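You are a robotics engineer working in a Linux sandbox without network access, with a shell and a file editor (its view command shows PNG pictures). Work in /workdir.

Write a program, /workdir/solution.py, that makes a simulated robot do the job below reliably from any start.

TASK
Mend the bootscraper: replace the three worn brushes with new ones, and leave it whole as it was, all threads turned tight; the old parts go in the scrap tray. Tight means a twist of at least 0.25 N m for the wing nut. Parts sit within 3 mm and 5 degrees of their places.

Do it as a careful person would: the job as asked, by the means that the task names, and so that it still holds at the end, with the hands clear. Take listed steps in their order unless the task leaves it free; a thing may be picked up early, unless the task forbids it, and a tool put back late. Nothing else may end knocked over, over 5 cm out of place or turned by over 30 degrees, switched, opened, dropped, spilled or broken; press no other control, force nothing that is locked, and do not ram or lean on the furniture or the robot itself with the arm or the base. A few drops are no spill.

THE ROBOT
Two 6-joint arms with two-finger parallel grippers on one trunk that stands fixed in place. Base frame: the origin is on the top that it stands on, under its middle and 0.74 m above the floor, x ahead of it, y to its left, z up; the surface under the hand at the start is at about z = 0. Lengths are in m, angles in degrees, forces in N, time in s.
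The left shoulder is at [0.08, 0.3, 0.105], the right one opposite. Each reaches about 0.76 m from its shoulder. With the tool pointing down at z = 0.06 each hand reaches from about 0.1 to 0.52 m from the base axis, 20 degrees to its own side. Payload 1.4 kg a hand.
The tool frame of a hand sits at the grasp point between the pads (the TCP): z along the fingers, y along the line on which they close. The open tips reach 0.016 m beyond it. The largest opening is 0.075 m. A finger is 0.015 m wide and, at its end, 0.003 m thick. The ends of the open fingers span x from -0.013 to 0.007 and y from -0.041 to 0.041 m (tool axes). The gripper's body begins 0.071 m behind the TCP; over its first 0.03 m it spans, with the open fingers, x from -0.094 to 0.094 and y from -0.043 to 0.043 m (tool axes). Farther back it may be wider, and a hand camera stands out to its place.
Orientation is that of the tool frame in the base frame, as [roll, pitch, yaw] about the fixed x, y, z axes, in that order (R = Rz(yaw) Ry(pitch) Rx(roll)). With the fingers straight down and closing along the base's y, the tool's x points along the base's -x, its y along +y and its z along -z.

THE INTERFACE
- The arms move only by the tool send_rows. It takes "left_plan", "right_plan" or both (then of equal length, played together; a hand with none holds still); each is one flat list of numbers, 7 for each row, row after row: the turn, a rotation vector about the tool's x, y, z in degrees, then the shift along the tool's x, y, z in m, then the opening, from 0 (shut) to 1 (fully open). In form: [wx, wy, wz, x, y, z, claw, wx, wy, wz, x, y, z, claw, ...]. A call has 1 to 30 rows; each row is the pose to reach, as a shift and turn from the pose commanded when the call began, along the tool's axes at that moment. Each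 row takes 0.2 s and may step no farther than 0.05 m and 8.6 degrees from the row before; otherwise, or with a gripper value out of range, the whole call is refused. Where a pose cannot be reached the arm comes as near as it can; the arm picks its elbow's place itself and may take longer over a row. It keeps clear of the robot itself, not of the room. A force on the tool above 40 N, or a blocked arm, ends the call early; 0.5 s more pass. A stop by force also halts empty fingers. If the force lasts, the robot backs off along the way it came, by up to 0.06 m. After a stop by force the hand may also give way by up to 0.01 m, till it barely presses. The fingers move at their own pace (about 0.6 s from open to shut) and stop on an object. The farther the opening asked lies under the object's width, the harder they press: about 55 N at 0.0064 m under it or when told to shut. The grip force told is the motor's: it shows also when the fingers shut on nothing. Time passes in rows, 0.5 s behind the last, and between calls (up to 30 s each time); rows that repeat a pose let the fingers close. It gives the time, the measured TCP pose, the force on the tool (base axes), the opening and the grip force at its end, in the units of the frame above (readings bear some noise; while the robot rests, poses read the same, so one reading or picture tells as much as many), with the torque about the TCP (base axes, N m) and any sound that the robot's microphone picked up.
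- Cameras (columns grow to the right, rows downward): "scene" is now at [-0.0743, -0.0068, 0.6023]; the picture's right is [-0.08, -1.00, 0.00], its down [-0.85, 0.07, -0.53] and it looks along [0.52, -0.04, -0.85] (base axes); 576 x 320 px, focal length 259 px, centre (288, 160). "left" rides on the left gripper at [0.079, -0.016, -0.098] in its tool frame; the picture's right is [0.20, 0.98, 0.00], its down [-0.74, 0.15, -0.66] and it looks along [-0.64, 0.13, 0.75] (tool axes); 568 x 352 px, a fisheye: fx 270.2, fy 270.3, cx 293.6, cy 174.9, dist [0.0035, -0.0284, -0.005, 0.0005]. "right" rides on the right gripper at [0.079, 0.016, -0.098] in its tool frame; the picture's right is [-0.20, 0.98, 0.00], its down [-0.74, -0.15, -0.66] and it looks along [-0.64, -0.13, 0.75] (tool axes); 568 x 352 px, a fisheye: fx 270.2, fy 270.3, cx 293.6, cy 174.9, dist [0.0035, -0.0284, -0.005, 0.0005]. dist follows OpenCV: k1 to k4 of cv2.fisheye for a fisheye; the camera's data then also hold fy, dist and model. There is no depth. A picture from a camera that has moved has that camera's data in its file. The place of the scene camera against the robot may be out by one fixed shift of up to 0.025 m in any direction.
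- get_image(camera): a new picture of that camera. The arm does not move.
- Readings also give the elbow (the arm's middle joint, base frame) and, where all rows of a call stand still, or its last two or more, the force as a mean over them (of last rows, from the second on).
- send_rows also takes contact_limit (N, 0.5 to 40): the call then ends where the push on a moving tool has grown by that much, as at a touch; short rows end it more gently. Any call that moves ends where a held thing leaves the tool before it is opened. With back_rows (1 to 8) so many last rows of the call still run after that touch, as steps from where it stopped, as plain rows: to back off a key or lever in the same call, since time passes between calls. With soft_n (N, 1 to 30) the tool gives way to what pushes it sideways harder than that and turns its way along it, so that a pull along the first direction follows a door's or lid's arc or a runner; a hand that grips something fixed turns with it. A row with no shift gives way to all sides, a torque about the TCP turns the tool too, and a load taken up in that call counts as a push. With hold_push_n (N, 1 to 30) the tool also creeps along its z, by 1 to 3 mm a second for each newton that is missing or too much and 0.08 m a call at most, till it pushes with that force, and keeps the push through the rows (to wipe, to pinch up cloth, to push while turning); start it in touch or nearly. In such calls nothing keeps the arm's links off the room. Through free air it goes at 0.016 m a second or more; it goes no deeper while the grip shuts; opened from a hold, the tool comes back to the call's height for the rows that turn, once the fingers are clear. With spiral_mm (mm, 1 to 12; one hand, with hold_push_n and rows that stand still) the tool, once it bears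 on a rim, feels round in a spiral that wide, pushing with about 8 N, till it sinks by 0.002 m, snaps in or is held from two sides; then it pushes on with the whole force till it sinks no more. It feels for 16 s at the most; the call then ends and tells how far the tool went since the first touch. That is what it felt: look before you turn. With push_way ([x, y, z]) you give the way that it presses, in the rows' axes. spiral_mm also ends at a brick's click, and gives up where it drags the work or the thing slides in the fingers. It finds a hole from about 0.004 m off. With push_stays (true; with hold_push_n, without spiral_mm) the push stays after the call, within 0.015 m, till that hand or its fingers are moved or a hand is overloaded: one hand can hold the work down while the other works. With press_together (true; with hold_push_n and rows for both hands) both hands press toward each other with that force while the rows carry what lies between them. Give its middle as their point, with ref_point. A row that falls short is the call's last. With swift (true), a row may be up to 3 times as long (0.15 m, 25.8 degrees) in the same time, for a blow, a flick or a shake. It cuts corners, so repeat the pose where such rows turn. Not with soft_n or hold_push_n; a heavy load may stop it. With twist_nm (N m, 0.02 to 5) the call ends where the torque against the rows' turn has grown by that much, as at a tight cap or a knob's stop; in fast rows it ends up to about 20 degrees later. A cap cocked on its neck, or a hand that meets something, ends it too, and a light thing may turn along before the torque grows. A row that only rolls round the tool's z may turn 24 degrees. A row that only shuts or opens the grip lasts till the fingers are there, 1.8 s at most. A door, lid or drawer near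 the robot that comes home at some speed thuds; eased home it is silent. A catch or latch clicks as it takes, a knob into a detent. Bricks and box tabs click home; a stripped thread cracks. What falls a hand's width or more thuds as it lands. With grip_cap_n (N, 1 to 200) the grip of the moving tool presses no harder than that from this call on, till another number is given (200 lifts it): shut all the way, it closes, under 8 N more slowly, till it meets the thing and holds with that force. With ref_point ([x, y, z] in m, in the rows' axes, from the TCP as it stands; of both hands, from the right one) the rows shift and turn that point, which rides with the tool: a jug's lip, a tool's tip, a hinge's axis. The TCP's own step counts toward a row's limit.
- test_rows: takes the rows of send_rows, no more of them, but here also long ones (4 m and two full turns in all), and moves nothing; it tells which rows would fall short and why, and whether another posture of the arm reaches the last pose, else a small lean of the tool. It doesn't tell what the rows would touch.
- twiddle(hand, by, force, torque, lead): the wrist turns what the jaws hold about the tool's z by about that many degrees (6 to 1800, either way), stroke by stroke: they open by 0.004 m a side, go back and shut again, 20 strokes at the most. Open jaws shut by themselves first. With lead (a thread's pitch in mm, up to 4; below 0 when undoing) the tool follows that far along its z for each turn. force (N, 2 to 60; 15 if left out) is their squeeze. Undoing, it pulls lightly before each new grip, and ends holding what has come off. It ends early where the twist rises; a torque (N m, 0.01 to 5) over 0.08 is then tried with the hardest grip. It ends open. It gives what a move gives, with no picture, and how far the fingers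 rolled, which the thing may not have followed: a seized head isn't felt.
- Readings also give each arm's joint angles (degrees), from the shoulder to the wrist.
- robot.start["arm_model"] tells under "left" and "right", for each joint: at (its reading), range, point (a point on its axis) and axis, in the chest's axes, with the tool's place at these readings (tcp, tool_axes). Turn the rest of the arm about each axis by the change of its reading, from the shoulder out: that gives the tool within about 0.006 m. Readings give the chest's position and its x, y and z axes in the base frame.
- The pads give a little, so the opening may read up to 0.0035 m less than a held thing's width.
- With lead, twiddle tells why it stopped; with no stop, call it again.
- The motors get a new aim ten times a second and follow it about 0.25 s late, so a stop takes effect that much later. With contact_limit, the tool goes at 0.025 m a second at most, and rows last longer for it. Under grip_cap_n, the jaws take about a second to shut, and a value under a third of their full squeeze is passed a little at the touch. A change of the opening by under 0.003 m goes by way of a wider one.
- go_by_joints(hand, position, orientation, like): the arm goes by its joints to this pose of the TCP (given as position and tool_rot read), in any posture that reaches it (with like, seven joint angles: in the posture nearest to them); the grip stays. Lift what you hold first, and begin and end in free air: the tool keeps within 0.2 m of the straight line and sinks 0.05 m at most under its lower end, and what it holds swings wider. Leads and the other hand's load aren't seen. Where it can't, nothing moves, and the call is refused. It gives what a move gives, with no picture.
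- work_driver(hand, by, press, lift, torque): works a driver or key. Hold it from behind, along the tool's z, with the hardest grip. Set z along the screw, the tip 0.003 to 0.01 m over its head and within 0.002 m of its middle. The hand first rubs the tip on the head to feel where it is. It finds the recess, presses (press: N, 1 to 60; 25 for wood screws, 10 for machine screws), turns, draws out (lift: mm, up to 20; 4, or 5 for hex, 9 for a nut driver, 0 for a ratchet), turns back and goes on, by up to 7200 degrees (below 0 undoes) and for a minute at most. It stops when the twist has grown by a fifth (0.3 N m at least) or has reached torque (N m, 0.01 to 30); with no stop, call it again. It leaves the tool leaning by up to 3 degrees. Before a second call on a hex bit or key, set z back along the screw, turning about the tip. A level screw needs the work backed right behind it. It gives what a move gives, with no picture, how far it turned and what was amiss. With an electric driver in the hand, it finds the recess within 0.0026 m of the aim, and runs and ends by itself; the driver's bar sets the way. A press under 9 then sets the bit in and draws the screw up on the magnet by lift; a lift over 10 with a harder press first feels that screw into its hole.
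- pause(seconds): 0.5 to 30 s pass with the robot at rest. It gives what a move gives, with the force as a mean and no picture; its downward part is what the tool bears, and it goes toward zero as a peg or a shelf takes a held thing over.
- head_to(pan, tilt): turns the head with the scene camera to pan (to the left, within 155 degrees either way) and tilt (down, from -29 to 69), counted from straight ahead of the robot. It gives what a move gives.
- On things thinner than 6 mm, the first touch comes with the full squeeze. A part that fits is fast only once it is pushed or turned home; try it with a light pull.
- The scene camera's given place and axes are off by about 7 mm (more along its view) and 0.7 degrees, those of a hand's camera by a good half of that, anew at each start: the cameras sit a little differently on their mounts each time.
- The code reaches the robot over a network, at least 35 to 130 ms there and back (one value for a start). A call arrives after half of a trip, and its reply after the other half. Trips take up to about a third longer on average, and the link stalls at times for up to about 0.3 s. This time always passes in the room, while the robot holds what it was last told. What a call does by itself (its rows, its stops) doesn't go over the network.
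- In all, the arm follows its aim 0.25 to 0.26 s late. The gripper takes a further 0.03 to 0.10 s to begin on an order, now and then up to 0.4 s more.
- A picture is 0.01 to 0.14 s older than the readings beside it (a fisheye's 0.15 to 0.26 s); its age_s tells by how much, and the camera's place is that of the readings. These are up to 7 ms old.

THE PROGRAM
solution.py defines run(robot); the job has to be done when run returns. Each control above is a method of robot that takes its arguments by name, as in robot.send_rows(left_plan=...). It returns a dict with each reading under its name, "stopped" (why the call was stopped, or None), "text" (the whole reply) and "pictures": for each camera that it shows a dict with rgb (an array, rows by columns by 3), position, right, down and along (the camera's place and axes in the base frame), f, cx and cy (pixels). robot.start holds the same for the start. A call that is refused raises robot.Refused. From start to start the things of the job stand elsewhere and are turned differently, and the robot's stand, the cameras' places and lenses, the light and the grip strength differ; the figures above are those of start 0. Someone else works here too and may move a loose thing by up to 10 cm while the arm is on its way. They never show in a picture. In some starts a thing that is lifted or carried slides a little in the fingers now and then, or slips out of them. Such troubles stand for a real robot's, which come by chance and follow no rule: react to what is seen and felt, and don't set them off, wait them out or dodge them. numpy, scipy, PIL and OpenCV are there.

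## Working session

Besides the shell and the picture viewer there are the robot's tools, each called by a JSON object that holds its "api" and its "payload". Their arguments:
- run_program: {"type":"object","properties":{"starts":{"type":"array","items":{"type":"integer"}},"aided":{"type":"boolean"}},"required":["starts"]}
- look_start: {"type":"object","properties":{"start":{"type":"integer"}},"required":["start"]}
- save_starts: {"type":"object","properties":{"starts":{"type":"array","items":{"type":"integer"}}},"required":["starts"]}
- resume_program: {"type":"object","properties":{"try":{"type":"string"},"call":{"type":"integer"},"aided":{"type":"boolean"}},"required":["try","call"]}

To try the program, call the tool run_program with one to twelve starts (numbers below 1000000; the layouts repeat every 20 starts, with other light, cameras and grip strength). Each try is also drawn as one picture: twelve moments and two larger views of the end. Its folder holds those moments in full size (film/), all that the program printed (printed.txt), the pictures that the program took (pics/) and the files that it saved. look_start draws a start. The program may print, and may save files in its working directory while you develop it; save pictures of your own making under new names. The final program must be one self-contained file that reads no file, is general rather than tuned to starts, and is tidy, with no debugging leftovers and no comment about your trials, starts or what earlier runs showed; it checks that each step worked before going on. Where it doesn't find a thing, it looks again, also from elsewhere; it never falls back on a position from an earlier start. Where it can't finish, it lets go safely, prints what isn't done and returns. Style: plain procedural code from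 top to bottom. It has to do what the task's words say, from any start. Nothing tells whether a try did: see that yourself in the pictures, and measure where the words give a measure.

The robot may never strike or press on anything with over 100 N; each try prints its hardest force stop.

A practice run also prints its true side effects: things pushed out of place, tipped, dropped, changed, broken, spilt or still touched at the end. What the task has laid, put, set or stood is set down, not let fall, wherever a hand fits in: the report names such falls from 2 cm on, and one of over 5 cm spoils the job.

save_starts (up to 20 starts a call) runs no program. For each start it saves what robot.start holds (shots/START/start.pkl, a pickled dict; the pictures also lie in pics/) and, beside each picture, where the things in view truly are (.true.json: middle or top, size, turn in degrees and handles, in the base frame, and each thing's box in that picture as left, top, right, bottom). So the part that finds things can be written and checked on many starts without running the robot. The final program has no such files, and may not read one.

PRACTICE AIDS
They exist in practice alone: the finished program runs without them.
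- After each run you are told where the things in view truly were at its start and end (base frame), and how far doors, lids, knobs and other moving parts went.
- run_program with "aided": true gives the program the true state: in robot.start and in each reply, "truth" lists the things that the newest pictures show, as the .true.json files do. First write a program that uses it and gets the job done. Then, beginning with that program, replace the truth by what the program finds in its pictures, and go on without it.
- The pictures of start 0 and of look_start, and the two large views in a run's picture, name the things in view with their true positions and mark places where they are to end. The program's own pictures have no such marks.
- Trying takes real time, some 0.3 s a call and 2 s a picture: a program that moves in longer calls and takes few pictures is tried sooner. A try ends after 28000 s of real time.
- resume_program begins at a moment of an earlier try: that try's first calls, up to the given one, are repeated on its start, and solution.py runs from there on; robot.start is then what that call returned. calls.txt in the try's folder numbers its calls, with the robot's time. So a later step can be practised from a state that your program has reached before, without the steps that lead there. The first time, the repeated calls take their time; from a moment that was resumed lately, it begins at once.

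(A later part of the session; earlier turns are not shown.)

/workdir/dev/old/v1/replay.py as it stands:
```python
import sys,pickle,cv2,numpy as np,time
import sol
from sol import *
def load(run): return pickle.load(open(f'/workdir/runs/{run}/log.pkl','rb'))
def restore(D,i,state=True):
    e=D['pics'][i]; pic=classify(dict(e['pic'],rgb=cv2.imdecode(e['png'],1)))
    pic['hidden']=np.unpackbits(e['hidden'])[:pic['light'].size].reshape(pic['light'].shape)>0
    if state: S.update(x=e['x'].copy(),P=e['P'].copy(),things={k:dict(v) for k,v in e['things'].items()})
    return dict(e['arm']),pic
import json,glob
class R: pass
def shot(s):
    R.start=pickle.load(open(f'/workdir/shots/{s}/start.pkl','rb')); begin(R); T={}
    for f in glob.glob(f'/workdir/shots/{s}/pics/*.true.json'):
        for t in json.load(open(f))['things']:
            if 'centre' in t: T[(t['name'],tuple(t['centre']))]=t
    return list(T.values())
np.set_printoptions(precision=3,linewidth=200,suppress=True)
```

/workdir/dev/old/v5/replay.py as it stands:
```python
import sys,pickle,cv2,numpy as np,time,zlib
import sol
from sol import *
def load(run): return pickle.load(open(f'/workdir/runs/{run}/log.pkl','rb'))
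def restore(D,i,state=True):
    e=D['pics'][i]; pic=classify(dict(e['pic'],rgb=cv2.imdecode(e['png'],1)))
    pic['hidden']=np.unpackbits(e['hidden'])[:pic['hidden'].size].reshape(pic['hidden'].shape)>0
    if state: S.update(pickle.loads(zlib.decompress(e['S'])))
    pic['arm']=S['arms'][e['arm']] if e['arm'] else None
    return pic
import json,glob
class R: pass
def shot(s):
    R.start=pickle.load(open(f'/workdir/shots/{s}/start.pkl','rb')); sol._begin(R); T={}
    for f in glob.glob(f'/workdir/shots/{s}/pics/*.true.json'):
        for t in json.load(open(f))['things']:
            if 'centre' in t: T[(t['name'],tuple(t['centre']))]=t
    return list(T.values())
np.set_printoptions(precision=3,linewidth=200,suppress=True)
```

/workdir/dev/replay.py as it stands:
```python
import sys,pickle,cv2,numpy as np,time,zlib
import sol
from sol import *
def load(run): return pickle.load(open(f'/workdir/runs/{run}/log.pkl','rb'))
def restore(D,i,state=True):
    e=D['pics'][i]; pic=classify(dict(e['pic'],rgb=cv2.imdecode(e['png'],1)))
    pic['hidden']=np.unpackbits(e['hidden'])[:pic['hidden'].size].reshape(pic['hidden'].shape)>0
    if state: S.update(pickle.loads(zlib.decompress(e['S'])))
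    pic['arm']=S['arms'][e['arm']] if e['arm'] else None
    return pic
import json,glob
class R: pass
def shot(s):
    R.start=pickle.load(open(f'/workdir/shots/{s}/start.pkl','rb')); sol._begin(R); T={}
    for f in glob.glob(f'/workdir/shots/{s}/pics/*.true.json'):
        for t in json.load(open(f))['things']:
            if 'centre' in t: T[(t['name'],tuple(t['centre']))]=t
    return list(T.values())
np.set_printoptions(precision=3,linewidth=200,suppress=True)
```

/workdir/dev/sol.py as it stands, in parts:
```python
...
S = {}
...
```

```bash
cd /workdir/runs; sed -n 350,375p 017_start48/log.txt | cut -c1-200; grep -nE "INSPECT|hunch|FOUND|TRUE left side" 017_start48/log.txt | head -42 | cut -c1-170;  sed -n 775,872p 017_start48/log.txt | cut -c1-200 | grep -v "fit 1.00"
```

```text
  lookouts 20 [('2.2', array([-0., 70., 80.]), -29), ('2.3', array([-80.,  70.,  80.]), 0)]
  TEST [380. 348. 148.] every row is in reach
 travel cost 0.63 top 148 lack 0 rows 12
t348 c195 l [378.1 349.3 148.8] yaw -29.3 z [0.6 6. ] lag [ 0.3 -0.8  0.7 -0.2 -0.4 -0.7] F [-4.2 -0.9 -2.6] Mz -0.04 gap 75.1 0.1   
PHOTO 22 left
  see base
   fit 0.85 surprise 0.7 [ 0.1  0.3 -0.1] [ 0.1 -0.  -0. ]
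 travel cost 0.39 top 134 lack 0 rows 6
t352 c198 l [380.7 279.5 118.1] yaw 0.3 z [14.9  0.3] lag [-0.5  0.7 -0.6  0.4 -0.3 -0.5] F [3.5 0.7 0.7] Mz -0.05 gap 75.1 0.0   
PHOTO 23 left
  see base
   fit 0.74 surprise 1.6 [-0.   0.9  0. ] [ 0.1  0.  -0.1]
      TRUE left side brush [385. 278.  54.] 90.0 0 est-true [-0.6  0.6  0. ] -89.7 base [0.385, 0.193] -90.0 est-true [-0.2  0.1]
t355 c201 l [379.4 277.7  65.7] yaw 0.2 z [14.4 -0.1] lag [-0.3 -0.5 -0.4  0.4  0.2 -0.4] F [1.2 0.1 1.8] Mz -0.04 gap 75.1 0.0   
    off [-1.2 -0.9 -2.6] [-0.2  0.5 -0.1]
t356 c202 l [380.3 277.6  65.6] yaw 0.3 z [14.5 -0.1] lag [-0.3 -0.4 -0.5  0.3  0.2 -0.4] F [ 1.7 -0.2  4.4] Mz -0.05 gap 55.6 56.0 {'grip_cap_n': 200}  
      TRUE left side brush [385. 278.  54.] 90.0 0 est-true [-0.6 -0.4  0. ] -89.8 base [0.385, 0.193] -90.0 est-true [-0.2  0.1]
t359 c203 l [382.5 277.2 149.5] yaw 0.2 z [15.3 -0.2] lag [ 0.3 -0.8  3.7 -3.4  0.4  0.2] F [ 1.8 -0.3  0.6] Mz 0.02 gap 0.0 38.0  stopped in row 8 (left hand): the held thing left the tool; the comma
TROUBLE the left side brush slipped out of the fingers
t362 c205 l [382.4 277.2 149.3] yaw 0.2 z [15.3 -0.2] lag [ 0.1 -0.   0.  -0.1  0.1  0. ] F [ 1.  -0.4  0.4] Mz 0.04 gap 51.8 0.0 {'grip_cap_n': 200}  
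t363 c206 l [381.8 277.6 172.8] yaw 0.3 z [15.1 -0.1] lag [ 0.2 -0.8  1.  -0.8  0.1  0.2] F [-3.1 -0.6 -3.3] Mz 0.04 gap 51.8 0.1   
    off [-0.5  0.3 -1.5] [0.  0.2 0.1]
  TEST [354. 323. 161.] every row is in reach
 travel cost 0.57 top 161 lack 0 rows 9
t366 c209 l [353.8 321.1 159.4] yaw -53.9 z [  8.4 -11.8] lag [ 0.8 -0.5  0.8 -0.7  0.6  0.9] F [-1.4 -1.  -2.1] Mz 0.04 gap 74.9 0.0   
PHOTO 24 left
362:      TRUE left side brush [385. 278.  54.] 90.0 0 est-true [-0.6  0.6  0. ] -89.7 base [0.385, 0.193] -90.0 est-true [-0.2  0.1]
366:      TRUE left side brush [385. 278.  54.] 90.0 0 est-true [-0.6 -0.4  0. ] -89.8 base [0.385, 0.193] -90.0 est-true [-0.2  0.1]
390:  INSPECT left side brush [387. 277.  54.] 3 rating 0.24 [387. 278.  51.] yaw 0 tilt 2
394:  hunch 0.45 [344. 309.  68.]
413:  INSPECT left side brush [344. 309.  68.] 3 rating 0.13 [387. 278.  51.] yaw 1 tilt 2
432:  INSPECT left side brush [387. 278.  51.] 3 rating 0.23 [387. 278.  50.] yaw 0 tilt 3
433:  hunch 0.27 [435. 299.  54.]
452:  INSPECT left side brush [435. 299.  54.] 3 rating 0.31 [384. 278.  50.] yaw 0 tilt 3
471:  INSPECT left side brush [384. 278.  50.] 3 rating 0.22 [387. 277.  50.] yaw 0 tilt 1
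476:  hunch 0.12 [477. 272.  40.]
495:  INSPECT left side brush [477. 272.  40.] 3 rating 0.35 [382. 279.  51.] yaw -0 tilt 2
514:  INSPECT left side brush [382. 279.  51.] 3 rating 0.22 [389. 278.  50.] yaw 1 tilt 2
515:  hunch 0.11 [ 93. 240.  52.]
520:  hunch 0.18 [296. 293.  54.]
539:  INSPECT left side brush [296. 293.  54.] 3 rating 0.10 [387. 278.  48.] yaw 1 tilt 5
558:  INSPECT left side brush [387. 278.  48.] 3 rating 0.24 [388. 277.  50.] yaw 1 tilt 3
559:  hunch 0.05 [157. 427.  32.]
564:  hunch 0.41 [387. 336.  32.]
583:  INSPECT left side brush [387. 336.  32.] 3 rating 0.28 [386. 279.  52.] yaw 1 tilt 3
602:  INSPECT left side brush [386. 279.  52.] 3 rating 0.23 [387. 278.  48.] yaw 2 tilt 3
603:  hunch 0.30 [461. 341.  32.]
622:  INSPECT left side brush [461. 341.  32.] 3 rating 0.39 [381. 278.  53.] yaw 1 tilt 2
641:  INSPECT left side brush [381. 278.  53.] 3 rating 0.22 [387. 278.  50.] yaw 1 tilt 3
646:  hunch 0.04 [211. 523.  32.]
647:  hunch 0.04 [211. 523.  32.]
652:  hunch 0.04 [333. 256.  78.]
653:  hunch 0.04 [333. 256.  78.]
658:  hunch 0.06 [141. 416.  32.]
659:  hunch 0.06 [141. 416.  32.]
664:  hunch 0.00 [ -40. -171.   37.]
665:  hunch 0.00 [ -40. -171.   37.]
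670:  hunch 0.03 [205. 555.  46.]
671:  hunch 0.03 [205. 555.  46.]
676:  hunch 0.02 [131. 485.  70.]
677:  hunch 0.02 [131. 485.  70.]
684:  hunch 0.26 [451. 459.  70.]
705:  INSPECT left side brush [451. 459.  70.] 3 rating 0.01 [397. 262.  32.] yaw 4 tilt 42
706:  hunch 0.21 [493. 592.  32.]
725:  INSPECT left side brush [493. 592.  32.] 3 rating 0.00 [313. 387.  54.] yaw 121 tilt 34
732:  hunch 0.14 [136. 560.  32.]
753:  INSPECT left side brush [136. 560.  32.] 3 rating 0.00 [342. 275. 120.] yaw 151 tilt 153
754:  hunch 0.07 [301. 400.  70.]
  FOUND left side brush rating 0.24 host base askew False tilt 3
      TRUE left side brush [385. 278.  54.] 90.0 0 est-true [-1.   0.2  0. ] -89.7 base [0.385, 0.193] -90.0 est-true [-0.5 -0.3]
 travel cost 1.09 top 150 lack 0 rows 3
t707 c463 r [ 198.1 -300.5  150.1] yaw -0.0 z [0. 0.] lag [ 0.2  0.  -0.3 -0.4  0.4  0.2] F [ 1.8 -0.1  1.2] Mz 0.03 gap 75.1 0.0   
  TEST [380. 278.  68.] every row is in reach
GRIP left side brush left [-0.004 -0.016  0.046] lean 15 0
  lookouts 18 [('2.2', array([-0., 70., 80.]), -29), ('2.3', array([-80.,  70.,  80.]), 0)]
  TEST [380. 348. 148.] every row is in reach
 travel cost 0.68 top 148 lack 0 rows 11
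t712 c466 l [379.3 348.8 150. ] yaw -29.0 z [0.9 5.8] lag [-0.5 -0.5 -0.  -0.  -0.6  0.4] F [-2.4  0.2 -1.1] Mz 0.07 gap 74.9 0.0   
PHOTO 87 left
  see base
   fit 0.85 surprise 0.4 [ 0.1  0.4 -0.1] [ 0.1 -0.   0. ]
 travel cost 0.39 top 133 lack 0 rows 6
t715 c469 l [380.7 279.2 117.9] yaw 0.2 z [14.9  0.2] lag [-0.5  0.7 -0.6  0.3 -0.4 -0.6] F [3.  0.3 0.6] Mz -0.05 gap 74.9 0.0   
PHOTO 88 left
  see base
   fit 0.74 surprise 1.1 [ 0.1  0.8 -0.1] [ 0.1 -0.   0. ]
      TRUE left side brush [385. 278.  54.] 90.0 0 est-true [-1.   0.3  0. ] -89.6 base [0.385, 0.193] -90.0 est-true [-0.5 -0.2]
t718 c472 l [380.6 278.8  67.3] yaw 0.4 z [14.6  0.1] lag [-0.5 -0.4 -0.9  0.6 -0.3 -0.4] F [ 2.3 -0.1  1.9] Mz -0.03 gap 74.9 0.1   
    off [ 0.4  0.6 -0.9] [0.  0.3 0.1]
t720 c473 l [379.7 278.3  65.7] yaw 0.3 z [14.5  0.2] lag [-0.3 -0.4 -0.5  0.4 -0.3 -0.4] F [0.2 0.4 1.6] Mz -0.01 gap 55.6 55.7 {'grip_cap_n': 200}  
      TRUE left side brush [385. 278.  54.] 90.0 1 est-true [-1.   0.4  0. ] -89.6 base [0.385, 0.193] -90.0 est-true [-0.5 -0.2]
t722 c474 l [378.1 278.  155.6] yaw 0.3 z [13.7  0.2] lag [ 0.3  0.2  1.1 -0.1 -0.1  0.2] F [-3.3 -0.9 -4.9] Mz 0.04 gap 55.6 56.4   
    off [-1.6 -0.3 -2.1] [0.  0.8 0. ]
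PHOTO 89 left
  measure left side brush ['0.47', '0.47', '0.47'] [-0.3  0.2 -0.5] [-0.   0.1  0. ] sd [0.8 0.8 0.8]
      TRUE left side brush [384. 278. 144.] 90.0 1 est-true [-2.2  0.3 -0.6] -89.6 base [0.385, 0.193] -90.0 est-true [-0.5 -0.2]
  TEST [126.  51.  44.] every row is in reach
 travel cost 20.98 top 220 lack 0 rows 17
t729 c478 l [125.5  51.7  59.5] yaw -45.1 z [10.2 -9.6] lag [-0.2  0.5 -0.2  0.5 -0.4 -0.2] F [-0.2  0.2 -0.8] Mz -0.06 gap 55.6 56.0   
PHOTO 90 left
  measure left side brush ['0.97', '0.97', '0.97'] [ 0.3 -0.   0.2] [ 0.  -0.1  0. ] sd [0.7 0.7 0.7]
      TRUE left side brush [126.  48.  50.] 45.0 0 est-true [ 2.5  1.  -2.6] -89.9 base [0.385, 0.193] -90.0 est-true [-0.5 -0.2]
t732 c481 l [125.3  52.6  41.3] yaw -45.3 z [10.  -9.3] lag [ 0.5  0.1 -1.1  0.7  0.3  0.4] F [-1.3 -0.8  4.1] Mz 0.02 gap 55.6 56.2   
    off [-0.3  1.  -2.7] [ 1.   0.2 -0.1]
      TRUE left side brush [126.  49.  32.] 45.0 0 est-true [ 2.4  0.9 -2.7] 89.9 base [0.385, 0.193] -90.0 est-true [-0.5 -0.2]
  short -2.7
t732 c482 l [125.4  52.5  41.6] yaw -45.3 z [10.  -9.3] lag [ 0.4  0.4 -0.4 -0.4  0.3  0.4] F [-1.7  0.5  0.5] Mz 0.02 gap 55.6 56.2   
    off [ 0.1 -0.1 -0.3] [-0. -0. -0.]
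t734 c483 l [125.5  52.5  41.6] yaw -45.3 z [10.  -9.3] lag [ 0.4  0.4 -0.4 -0.4  0.3  0.4] F [-0.6  0.1 -0.1] Mz 0.03 gap 67.7 0.1 {'grip_cap_n': 200}  
      TRUE left side brush [126.  49.  32.] 45.0 0 est-true [2.2 1.5 0. ] 89.9 base [0.385, 0.193] -90.0 est-true [-0.5 -0.2]
t735 c484 l [124.7  51.5  91.4] yaw -45.4 z [ 9.7 -9.2] lag [ 0.5  1.   0.3 -0.4  0.3  0.4] F [-1.3  0.9 -1.6] Mz -0.01 gap 67.7 0.0   
    off [-0.8 -1.  -0.2] [ 0.1  0.3 -0.1]
      TRUE left side brush [126.  49.  32.] 45.0 0 est-true [2.2 1.5 0. ] 89.9 base [0.385, 0.193] -90.0 est-true [-0.5 -0.2]
STEP 6 call 484 bring ('worn brush 1', 'tray') cpu 113
 travel cost 14.56 top 220 lack 0 rows 21
t741 c485 l [195.9 440.1 150.6] yaw 45.2 z [-0.1 -0. ] lag [-0.3 -1.1  1.  -0.4  0.2 -0. ] F [-1.4 -1.7 -1.6] Mz 0.05 gap 67.7 0.1   
  TEST [323. 153.  28.] every row is in reach
GRIP worn brush 1 right [-0.04  0.    0.02] lean 20 0
  lookouts 3 [('1.7', array([-0.,  0., 40.]), 0), ('2.0', array([-40.,   0.,  80.]), 0)]
  TEST [323. 153.  68.] every row is in reach
 travel cost 2.45 top 124 lack 0 rows 19
t747 c488 r [326.3 156.2  81.9] yaw 91.0 z [13.2 14.4] lag [-0.  -6.4  8.4 -6.1  0.4  0.1] F [-1.  -1.2  2.7] Mz -0.05 gap 75.1 0.1   
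TROUBLE the right arm was held up on its way
t748 c489 r [323.8 150.4  69.9] yaw 90.9 z [12.2 12.3] lag [-0.  -6.  10.  -5.8  0.4 -0.1] F [-3.3 -8.5 -2.2] Mz -0.04 gap 75.1 0.0 {'grip_cap_n': 200}  
t749 c490 r [320.6 143.5  72.9] yaw 91.1 z [13.1 12.9] lag [-0.3  0.8  3.  -0.6 -0.3 -0. ] F [-0.6  0.4 -0.4] Mz -0.06 gap 75.1 0.3   
    off [ -3.2  -6.9 -27.1] [ 0.6 -0.9 -0. ]
  TEST [323. 153.  28.] every row is in reach
GRIP worn brush 1 right [-0.04  0.    0.02] lean 20 0
  lookouts 3 [('1.7', array([-0.,  0., 40.]), 0), ('2.0', array([-40.,   0.,  80.]), 0)]
  TEST [323. 153.  68.] every row is in reach
 travel cost 0.00 top 68 lack 0 rows 1
t752 c494 r [327.2 160.4  82.1] yaw 91.0 z [13.5 14.5] lag [ 0.4 -2.7  1.  -2.8  0.6 -0.5] F [-5.9 -6.5  3.7] Mz -0.14 gap 74.9 0.1   
TROUBLE the right arm was held up on its way
t753 c495 r [336.3 177.4 107.7] yaw 91.4 z [16.7 20.1] lag [ 0.4 -5.1  1.3 -7.6  1.   0.1] F [-6.9 -8.4  5.5] Mz -0.15 gap 75.1 0.0 {'grip_cap_n': 200}  
t754 c496 r [336.1 174.3 111.1] yaw 91.9 z [17.7 21.3] lag [-0.1  1.5 -0.   0.9 -0.4  0.2] F [ 4.3 10.2  3.5] Mz -0.1 gap 75.1 0.0   
    off [ -0.2  -3.1 -21.7] [ 1.3 -1.1  0. ]
  TEST [323. 153.  28.] every row is in reach
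GRIP worn brush 1 right [-0.04  0.    0.02] lean 20 0
  lookouts 3 [('1.7', array([-0.,  0., 40.]), 0), ('2.0', array([-40.,   0.,  80.]), 0)]
  TEST [323. 153.  68.] every row is in reach
 travel cost 0.54 top 100 lack 0 rows 4
t759 c500 r [325.6 158.8  80.8] yaw 91.2 z [13.1 14.4] lag [ 0.4 -4.8  5.4 -4.8  0.3  0.1] F [-3.9 -5.6  1.2] Mz -0.05 gap 75.1 0.1   
PHOTO 91 right
  see base
   fit 0.40 surprise 0.6 [-9.6  3.2  1. ] [1.4 0.8 0.5]
  spots [('0.22', array([394., 240.,   0.]), -10)]
  see base
   fit 0.57 surprise 11.5 [-18.6  -1.2   9.2] [ 2.6  0.7 10.5]
TROUBLE the base was not at its place
t762 c503 r [336.3 158.7  65.6] yaw 91.6 z [13.7 12.2] lag [ 0.4 -3.5  5.4 -6.4  0.6  0.2] F [-4.2 -7.6 -2.1] Mz -0.04 gap 75.1 0.1 {'grip_cap_n': 200}  
t764 c504 r [333.3 152.6  69.1] yaw 91.6 z [13.8 12.4] lag [-0.2  2.4  0.7  0.9 -0.8  0.3] F [3.5 8.4 0.7] Mz -0.02 gap 75.1 0.0   
    off [ -3.   -6.1 -30.9] [ 0.2 -0.1  0. ]
 travel cost 2.66 top 150 lack 0 rows 20
t771 c506 r [ 201.8 -301.   151.9] yaw 0.1 z [ 0.4 -0.2] lag [ 0.2  0.6 -0.  -0.5  0.5  0.1] F [ 0.4  0.7 -0.7] Mz -0.06 gap 75.1 0.0   
  TEST [320. 249.  28.] every row is in reach
GRIP worn brush 1 left [0.017 0.    0.02 ] lean 10 0
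  lookouts 6 [('1.8', array([ 0.,  0., 80.]), 29), ('2.3', array([-40.,   0.,  80.]), 0)]
  TEST [320. 249. 108.] every row is in reach
 travel cost 3.69 top 129 lack 0 rows 13
t775 c509 l [320.7 250.2 108.5] yaw 119.2 z [12.7 -9.3] lag [-0.7  0.6 -0.7  0.6 -0.4 -1. ] F [2.9 1.6 1.3] Mz -0.06 gap 74.7 0.2   
PHOTO 92 left
  see base
   fit 0.93 surprise 44.7 [  1.6 -41.   -0.5] [-0.1  0.1 -0.5]
TROUBLE the base was not at its place
t777 c512 l [320.1 255.4 108.6] yaw 118.9 z [12.8 -9.3] lag [-0.7  0.6 -0.6  0.6 -0.4 -1. ] F [2.  0.6 1.3] Mz -0.05 gap 74.7 0.0 {'grip_cap_n': 200}  
```

```bash
cd /workdir/dev; cat > t_q.py <<'E'
from replay import *
D=load(sys.argv[1]); t0,t1=map(float,sys.argv[2:4]); restore(D,5)
print(S['arms']['right']['range'].T)
for m in D['moves']:
    if t0<=m['t']<=t1: print(round(m['t']),m['name'][0],'q',m['q'].round(1),'aim',m['qs'].round(1),'sent',(1000*m['sent'][:3,3]).round(),'read',(1000*m['read'][:3,3]).round(),'F',m['F'],m['stop'] and m['stop'][:100])
E
python3 t_q.py 017_start48 741 772; sed -n 872,1000p ../runs/017_start48/log.txt | grep -E "TRUE|INSPECT|GRIP|TROUBLE|STAND|^t" | cut -c1-200 | head -40
```

```text
[[-148.  -88.    2.  -88.    2. -118.]
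 [ 173.  118.  175.   88.  178.  118.]]
741 l q [-44.3  -3.6 102.4  84.5  88.2   0.9] aim [-44.1  -2.5 101.4  84.9  88.1   0.9] sent [208. 434. 153.] read [204. 433. 153.] F [-1.4 -1.7 -1.6] None
747 r q [ 63.6  58.8  27.   74.9  95.4 -26.6] aim [ 63.6  65.2  18.6  81.1  95.1 -26.7] sent [323. 151.  62.] read [326. 157.  82.] F [-1.  -1.2  2.7] None
748 r q [ 63.6  59.3  28.7  75.3  95.5 -26.8] aim [ 63.6  65.2  18.6  81.1  95.1 -26.7] sent [323. 151.  62.] read [323. 151.  70.] F [-3.3 -8.5 -2.2] None
749 r q [ 63.7  52.7  40.5  69.   96.  -26.8] aim [ 64.   51.9  37.5  69.7  96.3 -26.8] sent [322. 151.  95.] read [320. 144.  73.] F [-0.6  0.4 -0.4] None
752 r q [ 63.7  62.6  19.6  78.3  95.7 -26.4] aim [ 63.3  65.2  18.6  81.1  95.1 -25.9] sent [324. 150.  61.] read [328. 160.  82.] F [-5.9 -6.5  3.7] None
753 r q [ 63.7  60.2  19.9  73.5  96.  -25.8] aim [ 63.3  65.2  18.6  81.1  95.1 -25.9] sent [324. 150.  61.] read [338. 177. 108.] F [-6.9 -8.4  5.5] None
754 r q [ 63.7  52.1  35.2  64.5  96.4 -26. ] aim [ 63.9  50.6  35.2  63.6  96.8 -26.2] sent [337. 177. 127.] read [336. 175. 111.] F [ 4.3 10.2  3.5] None
759 r q [ 63.7  60.5  24.   76.3  95.4 -26.6] aim [ 63.3  65.2  18.6  81.1  95.1 -26.7] sent [325. 150.  62.] read [326. 158.  81.] F [-3.9 -5.6  1.2] None
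762 r q [ 63.7  61.7  24.   74.6  95.7 -26.5] aim [ 63.3  65.2  18.6  81.1  95.1 -26.7] sent [325. 150.  62.] read [330. 164.  71.] F [-4.2 -7.6 -2.1] None
764 r q [ 63.7  56.3  33.7  70.2  95.7 -26.5] aim [ 63.9  54.   33.   69.3  96.5 -26.8] sent [329. 163. 100.] read [326. 158.  75.] F [3.5 8.4 0.7] None
771 r q [ -1.6 -20.4 114.6  83.6  88.8  -1. ] aim [ -1.9 -21.  114.7  84.1  88.3  -1.1] sent [ 199. -300.  154.] read [ 201. -302.  152.] F [ 0.4  0.7 -0.7] None
t777 c512 l [320.1 255.4 108.6] yaw 118.9 z [12.8 -9.3] lag [-0.7  0.6 -0.6  0.6 -0.4 -1. ] F [2.  0.6 1.3] Mz -0.05 gap 74.7 0.0 {'grip_cap_n': 200}  
t778 c513 l [320.2 255.3 133.8] yaw 118.9 z [12.8 -9.3] lag [-0.3  0.7  0.5 -0.3 -0.1 -0.3] F [-1.  -0.4 -2.1] Mz 0.02 gap 74.7 0.0   
t786 c516 l [310.1 232.8 145.6] yaw -71.2 z [ 1.4 -4.9] lag [-0.5  0.7  0.6 -0.6  0.1  0.6] F [ 0.7  0.1 -1.4] Mz 0.02 gap 74.7 0.1   
t790 c520 l [287.1 209.6 145.6] yaw -21.5 z [ 5.  -1.9] lag [-0.1  0.5 -0.4 -0.  -0.4 -0.3] F [ 3.6 -0.8  1.4] Mz -0.07 gap 74.7 0.1   
t794 c524 l [288.4 179.  145.7] yaw 28.4 z [4.1 2.7] lag [-0.2 -0.   0.  -0.3 -0.2 -0.5] F [-1.7  2.5 -1.6] Mz -0.08 gap 74.7 0.2   
  INSPECT worn brush 1 [322. 197.  27.] 3 rating 0.58 [326. 196.  22.] yaw 89 tilt 18
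      TRUE worn brush 1 [324. 193.  27.] -90.0 0 est-true [ 1.8  2.9 -4.5] -0.8 base [0.385, 0.193] -90.0 est-true [-0.8  4.8]
GRIP askew worn brush 1 left tool tilt 3 on part 0 opening 64 rise 0 -15
t801 c528 l [317.4 222.7  78.2] yaw 88.9 z [3.  0.1] lag [ 0.2 -0.6 -0.2  0.1  0.7 -0.6] F [ 1.  -1.4  1.4] Mz -0.03 gap 63.7 0.1   
      TRUE worn brush 1 [324. 193.  27.] -90.0 0 est-true [ 1.8  2.9 -4.5] -0.8 base [0.385, 0.193] -90.0 est-true [-0.8  4.8]
t803 c529 l [318.7 223.3  37. ] yaw 89.6 z [2.5 0.2] lag [ 0.3 -0.5 -0.4  0.3  0.4 -0.1] F [0.2 0.2 1.3] Mz -0.02 gap 63.7 0.0   
t804 c530 l [321.2 223.   37.3] yaw 89.6 z [3.1 0.1] lag [ 0.3 -0.5 -0.4 -0.3  0.4 -0. ] F [0.2 0.2 2.3] Mz 0.03 gap 33.5 56.2 {'grip_cap_n': 200}  
STAND UP worn brush 1 roll -5 tool tilt 5 [187. -97.  36.] room 23
t809 c532 l [185.3 -98.4  61.7] yaw 0.2 z [-0.1 -5. ] lag [-0.2 -0.4  0.1 -0.5  0.9  0.7] F [ 0.5 -1.   0.4] Mz 0.04 gap 33.5 55.9   
t811 c533 l [188.1 -95.4  30.2] yaw 0.1 z [-0.1 -4.4] lag [ 0.2 -0.2 -0.4  0.1 -0.1  0.3] F [ 0.7 -0.5  1.2] Mz 0.03 gap 33.5 55.8   
      TRUE worn brush 1 [ 162. -101.   22.] -180.0 5 est-true [-1.   4.4 -7.2] 0.1 base [0.385, 0.193] -90.0 est-true [-0.8  4.8]
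t812 c534 l [188.1 -95.5  30.3] yaw 0.1 z [-0.1 -4.4] lag [ 0.2 -0.2 -0.4  0.1 -0.1  0.3] F [-0.6 -0.7 -0.1] Mz 0.1 gap 33.5 55.9   
t813 c535 l [188.2 -95.1  30.2] yaw 0.1 z [-0.  -4.4] lag [ 0.2 -0.3 -0.2  0.  -0.   0.3] F [-0.6  0.2  0.5] Mz 0.04 gap 45.4 0.0 {'grip_cap_n': 200}  
t818 c537 l [186.7 -95.5  50.2] yaw -0.3 z [-0.1 -4.5] lag [-0.3  1.4  0.   0.   0.7 -0. ] F [-0.1 -0.7 -1.5] Mz -0.02 gap 45.4 0.1   
t819 c538 l [187.6 -93.3 116.5] yaw 0.0 z [ 0.  -5.2] lag [ 0.2 -1.   0.8 -0.8  0.4  0.2] F [-0.6  2.4 -1.1] Mz 0.0 gap 45.4 0.1   
t824 c539 l [200.  438.5 150.5] yaw 45.5 z [-0.3 -0.4] lag [ 0.5 -0.3  0.3 -0.2 -0.5  1.1] F [-0.9 -1.6 -1.9] Mz 0.03 gap 45.4 0.1   
t827 c541 r [ 124.5 -104.   139. ] yaw 13.7 z [4.9 1. ] lag [-0.4 -0.  -0.1  0.8 -0.2 -0.4] F [ 1.  -0.9 -1. ] Mz 0.07 gap 75.1 0.0   
t831 c545 r [ 144.  -129.8  138. ] yaw 63.6 z [2.4 4.6] lag [ 0.6  0.6 -0.6  0.2  0.6  0.6] F [0.6 1.3 1. ] Mz 0.0 gap 75.1 0.1   
t835 c549 r [ 176.3 -131.5  136.8] yaw 113.6 z [-2.2  4.4] lag [ 0.3  0.5  0.3 -0.6  0.2  0.2] F [ 0.7  0.4 -0.3] Mz -0.06 gap 75.1 0.0   
  INSPECT worn brush 1 [161. -97.  19.] 3 rating 0.63 [ 175. -123.   21.] yaw 180 tilt 95
      TRUE worn brush 1 [ 162. -101.   19.] -179.0 0 est-true [ 12.3 -20.8  -0. ] -1.4 base [0.385, 0.193] -90.0 est-true [-0.8  4.8]
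GRIP worn brush 1 right [ 0.003 -0.     0.02 ] lean 10 0
t844 c554 r [ 131.7 -122.   100. ] yaw -0.2 z [-9.8  0.1] lag [ 0.3  0.4 -0.6  0.4  0.7 -0.6] F [1.4 3.  2.1] Mz 0.03 gap 75.1 0.0   
t847 c557 r [ 151.2 -119.3   69.8] yaw -2.3 z [ 9.8 -0.6] lag [-0.1 -0.6 -0.6  0.9 -0.3  0.2] F [ 1.3 -0.4  2.8] Mz 0.0 gap 75.1 0.1   
TROUBLE the worn brush 1 has been moved
t850 c560 r [ 151.1 -119.5   69.7] yaw -2.3 z [ 9.8 -0.6] lag [-0.1 -0.7 -0.5  0.9 -0.3  0.2] F [ 0.5 -0.4  1.5] Mz 0.01 gap 75.1 0.0 {'grip_cap_n': 200}  
t851 c561 r [ 150.9 -120.4  100.1] yaw -2.2 z [ 9.7 -1. ] lag [-0.   0.8  0.4 -0.1 -0.3  0.2] F [ 0.7 -0.2 -2.1] Mz 0.01 gap 75.1 0.0   
GRIP worn brush 1 right [-0.003  0.     0.02 ] lean 10 0
t858 c565 r [ 198.5 -122.1  100. ] yaw 177.5 z [ 9.9 -0.5] lag [ 0.3  0.4 -0.5  0.8 -0.7  0.9] F [-1.6  3.9  1.1] Mz -0.06 gap 75.1 0.0   
t862 c568 r [ 170.6 -124.3   67.7] yaw 177.9 z [-10.    0.2] lag [ 0.4 -0.3 -0.4  0.1  0.3  0.5] F [-0.6  0.1  1.6] Mz 0.0 gap 75.1 0.0   
      TRUE worn brush 1 [ 162. -101.   19.] -179.0 0 est-true [  6.1 -23.9   0. ] -3.0 base [0.385, 0.193] -90.0 est-true [-0.8  4.8]
t865 c571 r [ 170.5 -125.5   19.6] yaw 178.0 z [-10.1   0.1] lag [ 0.4 -0.4 -0.7  0.8 -0.1  0.4] F [0.7 0.7 3.3] Mz 0.0 gap 75.1 0.1   
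t867 c572 r [ 171.  -124.5   19.3] yaw 178.0 z [-10.    0.4] lag [ 0.4 -0.5 -0.6  0.4 -0.1  0.4] F [-0.2  1.   3.3] Mz 0.03 gap 39.2 56.0 {'grip_cap_n': 200}  
      TRUE worn brush 1 [ 162. -106.   19.] 179.0 0 est-true [  6.1 -18.4  -0. ] -1.0 base [0.385, 0.193] -90.0 est-true [-0.8  4.8]
t868 c573 r [ 172.3 -124.    34.6] yaw 178.3 z [-9.9  0.6] lag [ 0.   0.7  0.8 -0.3 -0.1 -0.1] F [ 0.6  0.3 -2.6] Mz 0.03 gap 39.2 54.9   
```

```bash
cd /workdir/runs; sed -n 640,712p 017_start23/log.txt | grep -vE "fit|see |spots|PHOTO|lookouts" | cut -c1-260; echo; for n in 721 993 1476; do sed -n $((n-12)),$((n))p 017_start24/log.txt | grep -vE "fit|see |spots|PHOTO|lookouts" | cut -c1-300; echo; done
```

```text
  measure new brush 1 ['1.00'] [-0.8 -0.2 -1. ] [-0.6  0.   0.2] sd [1.1 0.4 1. ]
      TRUE new brush 1 [385. 192.  27.] 90.0 0 est-true [0.8 1.7 0. ] 0.2 base [0.385, 0.193] -90.0 est-true [0.8 0.7]
STEP 11 call 324 bring ('new brush 2', 'base') cpu 50
  TEST [510. 565.  19.] every row is in reach
GRIP new brush 2 left [-0.006  0.     0.019] lean 30 0
  TEST [485. 596.  99.] every row is in reach
 travel cost 1.76 top 132 lack 0 rows 15
t548 c327 l [488.9 595.4 112.1] yaw -48.9 z [ 4.6 13.9] lag [ 0.6 -2.5  2.  -1.8  0.   0.6] F [-8.6 -4.6 -2.6] Mz 0.03 gap 75.0 0.0   
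 travel cost 3.07 top 100 lack 0 rows 8
t552 c330 l [518.4 571.6  68.7] yaw -54.6 z [ 22. -19.] lag [ 0.4 -2.6  4.1 -3.3  0.4  0.3] F [-7.5 -5.6 -2.7] Mz 0.0 gap 75.0 0.0   
      TRUE new brush 2 [516. 563.  19.] 129.0 0 est-true [4.2 2.8 0. ] 0.1
t555 c333 l [547.8 592.4  47. ] yaw -57.0 z [ 26.1 -16.7] lag [  0.4  -5.3   4.1 -11.1   0.3   0.4] F [-4.7 -3.2  2.8] Mz -0.09 gap 75.0 0.0   
    off [31.5 21.6 27.6] [ 6.3 -9.2  0.4]
TROUBLE the fingers did not get down beside the new brush 2
t556 c334 l [542.1 588.3  27.4] yaw -54.6 z [ 24.  -18.2] lag [  0.4  -3.4   4.5 -10.3   0.2   1. ] F [-7.8 -6.5 -1.8] Mz 0.06 gap 75.0 0.1 {'grip_cap_n': 200}  
t557 c335 l [545.  589.7  27.7] yaw -55.0 z [ 24.7 -17.9] lag [-0.5  2.3  7.5 -6.5 -1.1  0.4] F [-0.1 -0.3  0.5] Mz -0.03 gap 75.0 0.1  stopped in row 2 (left hand): the force on the tool passed its limit at 40 N (the readings are from after the stop); the com
    off [  3.    1.4 -59.6] [ 0.3 -0.8  0.1]
  TEST [500. 591.  22.] every row is in reach
GRIP new brush 2 left [-0.032  0.     0.02 ] lean 10 5
  TEST [525. 560. 102.] every row is in reach
 travel cost 4.85 top 102 lack 0 rows 35
t566 c339 l [353.8 453.5 100.5] yaw 127.2 z [14.6 -2.6] lag [ 0.3  0.6 -0.6  0.8  0.6 -0.5] F [-0.5 -1.4 -1. ] Mz 0.0 gap 75.0 0.1   
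t568 c340 l [522.6 559.7  98.5] yaw 127.3 z [14.4 -2.7] lag [-0.6 -1.9  3.2 -1.8 -0.4 -0.6] F [-7.5 -4.9 -3.8] Mz -0.03 gap 75.0 0.1   
 travel cost 3.28 top 100 lack 0 rows 4
t572 c343 l [511.9 604.8  68.8] yaw 131.1 z [ 5.4 15.2] lag [-0.5  0.9  0.   1.  -0.5 -0.4] F [9.3 6.3 2.4] Mz -0.02 gap 75.0 0.0   
      TRUE new brush 2 [535. 577.  19.] 130.0 0 est-true [-0.1  4.1  0. ] -0.4
t574 c346 l [505.7 601.5  22. ] yaw 130.1 z [-0.2 11.8] lag [-0.2  1.6 -2.1  4.   0.4 -0.2] F [6.9 5.4 2.8] Mz -0.02 gap 75.0 0.0   
    off [-8.7 -4.3  0.2] [ 1.  -2.4  0.1]
TROUBLE the fingers did not get down beside the new brush 2
t575 c347 l [507.2 602.6  24.8] yaw 130.2 z [ 0.3 12.2] lag [-0.2  1.4 -2.2  3.8  0.4 -0.2] F [7.9 5.6 5.3] Mz 0.04 gap 75.0 0.0 {'grip_cap_n': 200}  
t577 c348 l [506.1 601.5  72.9] yaw 130.7 z [ 3.1 13.5] lag [ 0.3  0.8 -0.3  0.5  0.5  0.3] F [-1.7 -0.6 -1.8] Mz 0.05 gap 75.0 0.1   
    off [ -1.1  -1.1 -11.9] [ 1.4 -2.9  0. ]
  TEST [514. 606.  24.] every row is in reach
GRIP new brush 2 left [-0.032  0.     0.02 ] lean 10 10
 travel cost 0.00 top 74 lack 0 rows 1
t580 c351 l [513.2 606.9  70.3] yaw 130.6 z [ 5.  16.3] lag [-0.4  1.6 -1.   1.1 -0.   0.5] F [-0.1  0.6  0.7] Mz 0.04 gap 75.0 0.1   
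 travel cost 0.00 top 74 lack 0 rows 1
t582 c354 l [514.1 605.4  69.2] yaw 130.2 z [ 5.4 16.1] lag [-0.3  1.2  0.1  0.2  0.4  0.2] F [-2.  -2.7 -1.6] Mz 0.03 gap 75.0 0.0   
      TRUE new brush 2 [535. 577.  19.] 130.0 0 est-true [-0.4  4.1  0. ] -0.3
t585 c357 l [514.1 605.9  24.7] yaw 129.6 z [ 1.5 14. ] lag [-0.4 -1.2  0.9 -0.6 -0.2 -0.5] F [-0.9  1.2  2.9] Mz -0.06 gap 75.0 0.0   
    off [-0.   0.1  0.9] [ 0.1 -0.  -0.1]
t586 c358 l [514.5 606.   24.2] yaw 129.8 z [ 1.2 13.8] lag [-0.3 -0.4 -0.6  0.4 -0.2 -0.2] F [2.9 2.  5.6] Mz -0.06 gap 39.7 52.9 {'grip_cap_n': 200}  
      TRUE new brush 2 [536. 578.  19.] 129.0 1 est-true [-1.   3.4 -0. ] -0.9 base [0.385, 0.193] -90.0 est-true [0.7 0.7]
t588 c359 l [514.6 605.2  38.9] yaw 129.7 z [ 1.1 13.8] lag [-0.3 -0.8  1.1 -0.3 -0.1 -0.3] F [ 0.9  0.5 -0.9] Mz -0.02 gap 39.7 53.2   
    off [ 0.1 -0.9 -0.3] [-0.1  0.1 -0.1]

t583 c379 r [385.9  31.8 107.4] yaw 89.0 z [9.8 1. ] lag [-0.4  0.3 -1.6  0.4 -0.6  0.5] F [-5.3 -7.7 -2.7] Mz -0.02 gap 75.0 0.1   
 travel cost 1.13 top 100 lack 0 rows 3
t586 c382 r [384.6  71.5  77.1] yaw 90.4 z [ 3.2 13.2] lag [ 0.3  2.  -2.5  1.7  0.3  0.4] F [5.5 8.  2.3] Mz -0.01 gap 50.0 0.1   
      TRUE worn brush 2 [385.  93.  27.] -90.0 0 est-true [0.1 0.4 0. ] -0.1 base [0.385, 0.092] -90.0 est-true [0.1 1.4]
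t589 c385 r [385.   68.2  26.6] yaw 89.8 z [0.1 9.8] lag [ 0.3 -1.6  0.7 -0.1  0.6  0.4] F [1.1 1.7 2.1] Mz 0.0 gap 49.9 0.1  stopped in row 4 (right hand): the force on the tool passed its limit at 40 N (the readings are from after the stop); the commanded pose is now the measured one 
    off [-0.1 -2.2 -1.2] [-0.2 -0.1 -0.1]
TROUBLE the fingers did not get down beside the worn brush 2

 travel cost 0.00 top 69 lack 0 rows 1
t753 c505 l [554.4 440.5  63.6] yaw 92.5 z [ 3.9 29.1] lag [ 0.5  2.4 -2.1  1.2 -0.3  0.4] F [-1.8 -0.7 -0.6] Mz -0.02 gap 75.0 0.1   
      TRUE new brush 3 [552. 445.  19.] 90.0 0 est-true [0.6 2.2 0. ] 0.0 base [0.385, 0.092] -90.0 est-true [0.9 1.2]
t756 c508 l [550.4 440.7  27.9] yaw 89.5 z [-0.2 28.4] lag [-0.5 -1.  -1.3  1.7 -0.7 -0.8] F [ 3.1 -0.1  3.7] Mz -0.17 gap 75.0 0.0   
    off [-2.2 -0.2  8.6] [-0.3  0.4 -0.3]
TROUBLE the fingers did not get down beside the new brush 3

  TEST [158.   3.  20.] every row is in reach
GRIP right wing nut right [ 0.003 -0.     0.02 ] lean 10 0
 travel cost 1.76 top 126 lack 0 rows 19
t1114 c760 r [157.3  -1.5  44.1] yaw 89.8 z [0.2 9.5] lag [-0.3 -0.9  1.  -0.6  0.6 -0.1] F [ 1.6 -0.2  1.6] Mz 0.02 gap 75.0 0.1   
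 travel cost 0.00 top 50 lack 0 rows 1
t1116 c763 r [155.6  -3.2  47.3] yaw 90.1 z [0.  9.3] lag [-0.3  0.6  1.5 -0.7  0.6  0.3] F [ 1.1  2.1 -1.4] Mz -0.03 gap 75.0 0.1   
      TRUE right wing nut [157.   5.  11.] -89.0 0 est-true [-0.8 -1.5  0. ] -1.0 base [0.385, 0.093] -90.0 est-true [1.2 0.2]
t1117 c764 r [155.2  -3.   15.3] yaw 89.8 z [0.1 9.7] lag [-0.3 -0.9  0.7 -0.5  0.6 -0.1] F [-0.2  2.1  1.9] Mz 0.01 gap 75.0 0.1   
    off [-1.  -3.6 -4.9] [-0.3 -0.1 -0.2]
TROUBLE the fingers did not get down beside the right wing nut
```

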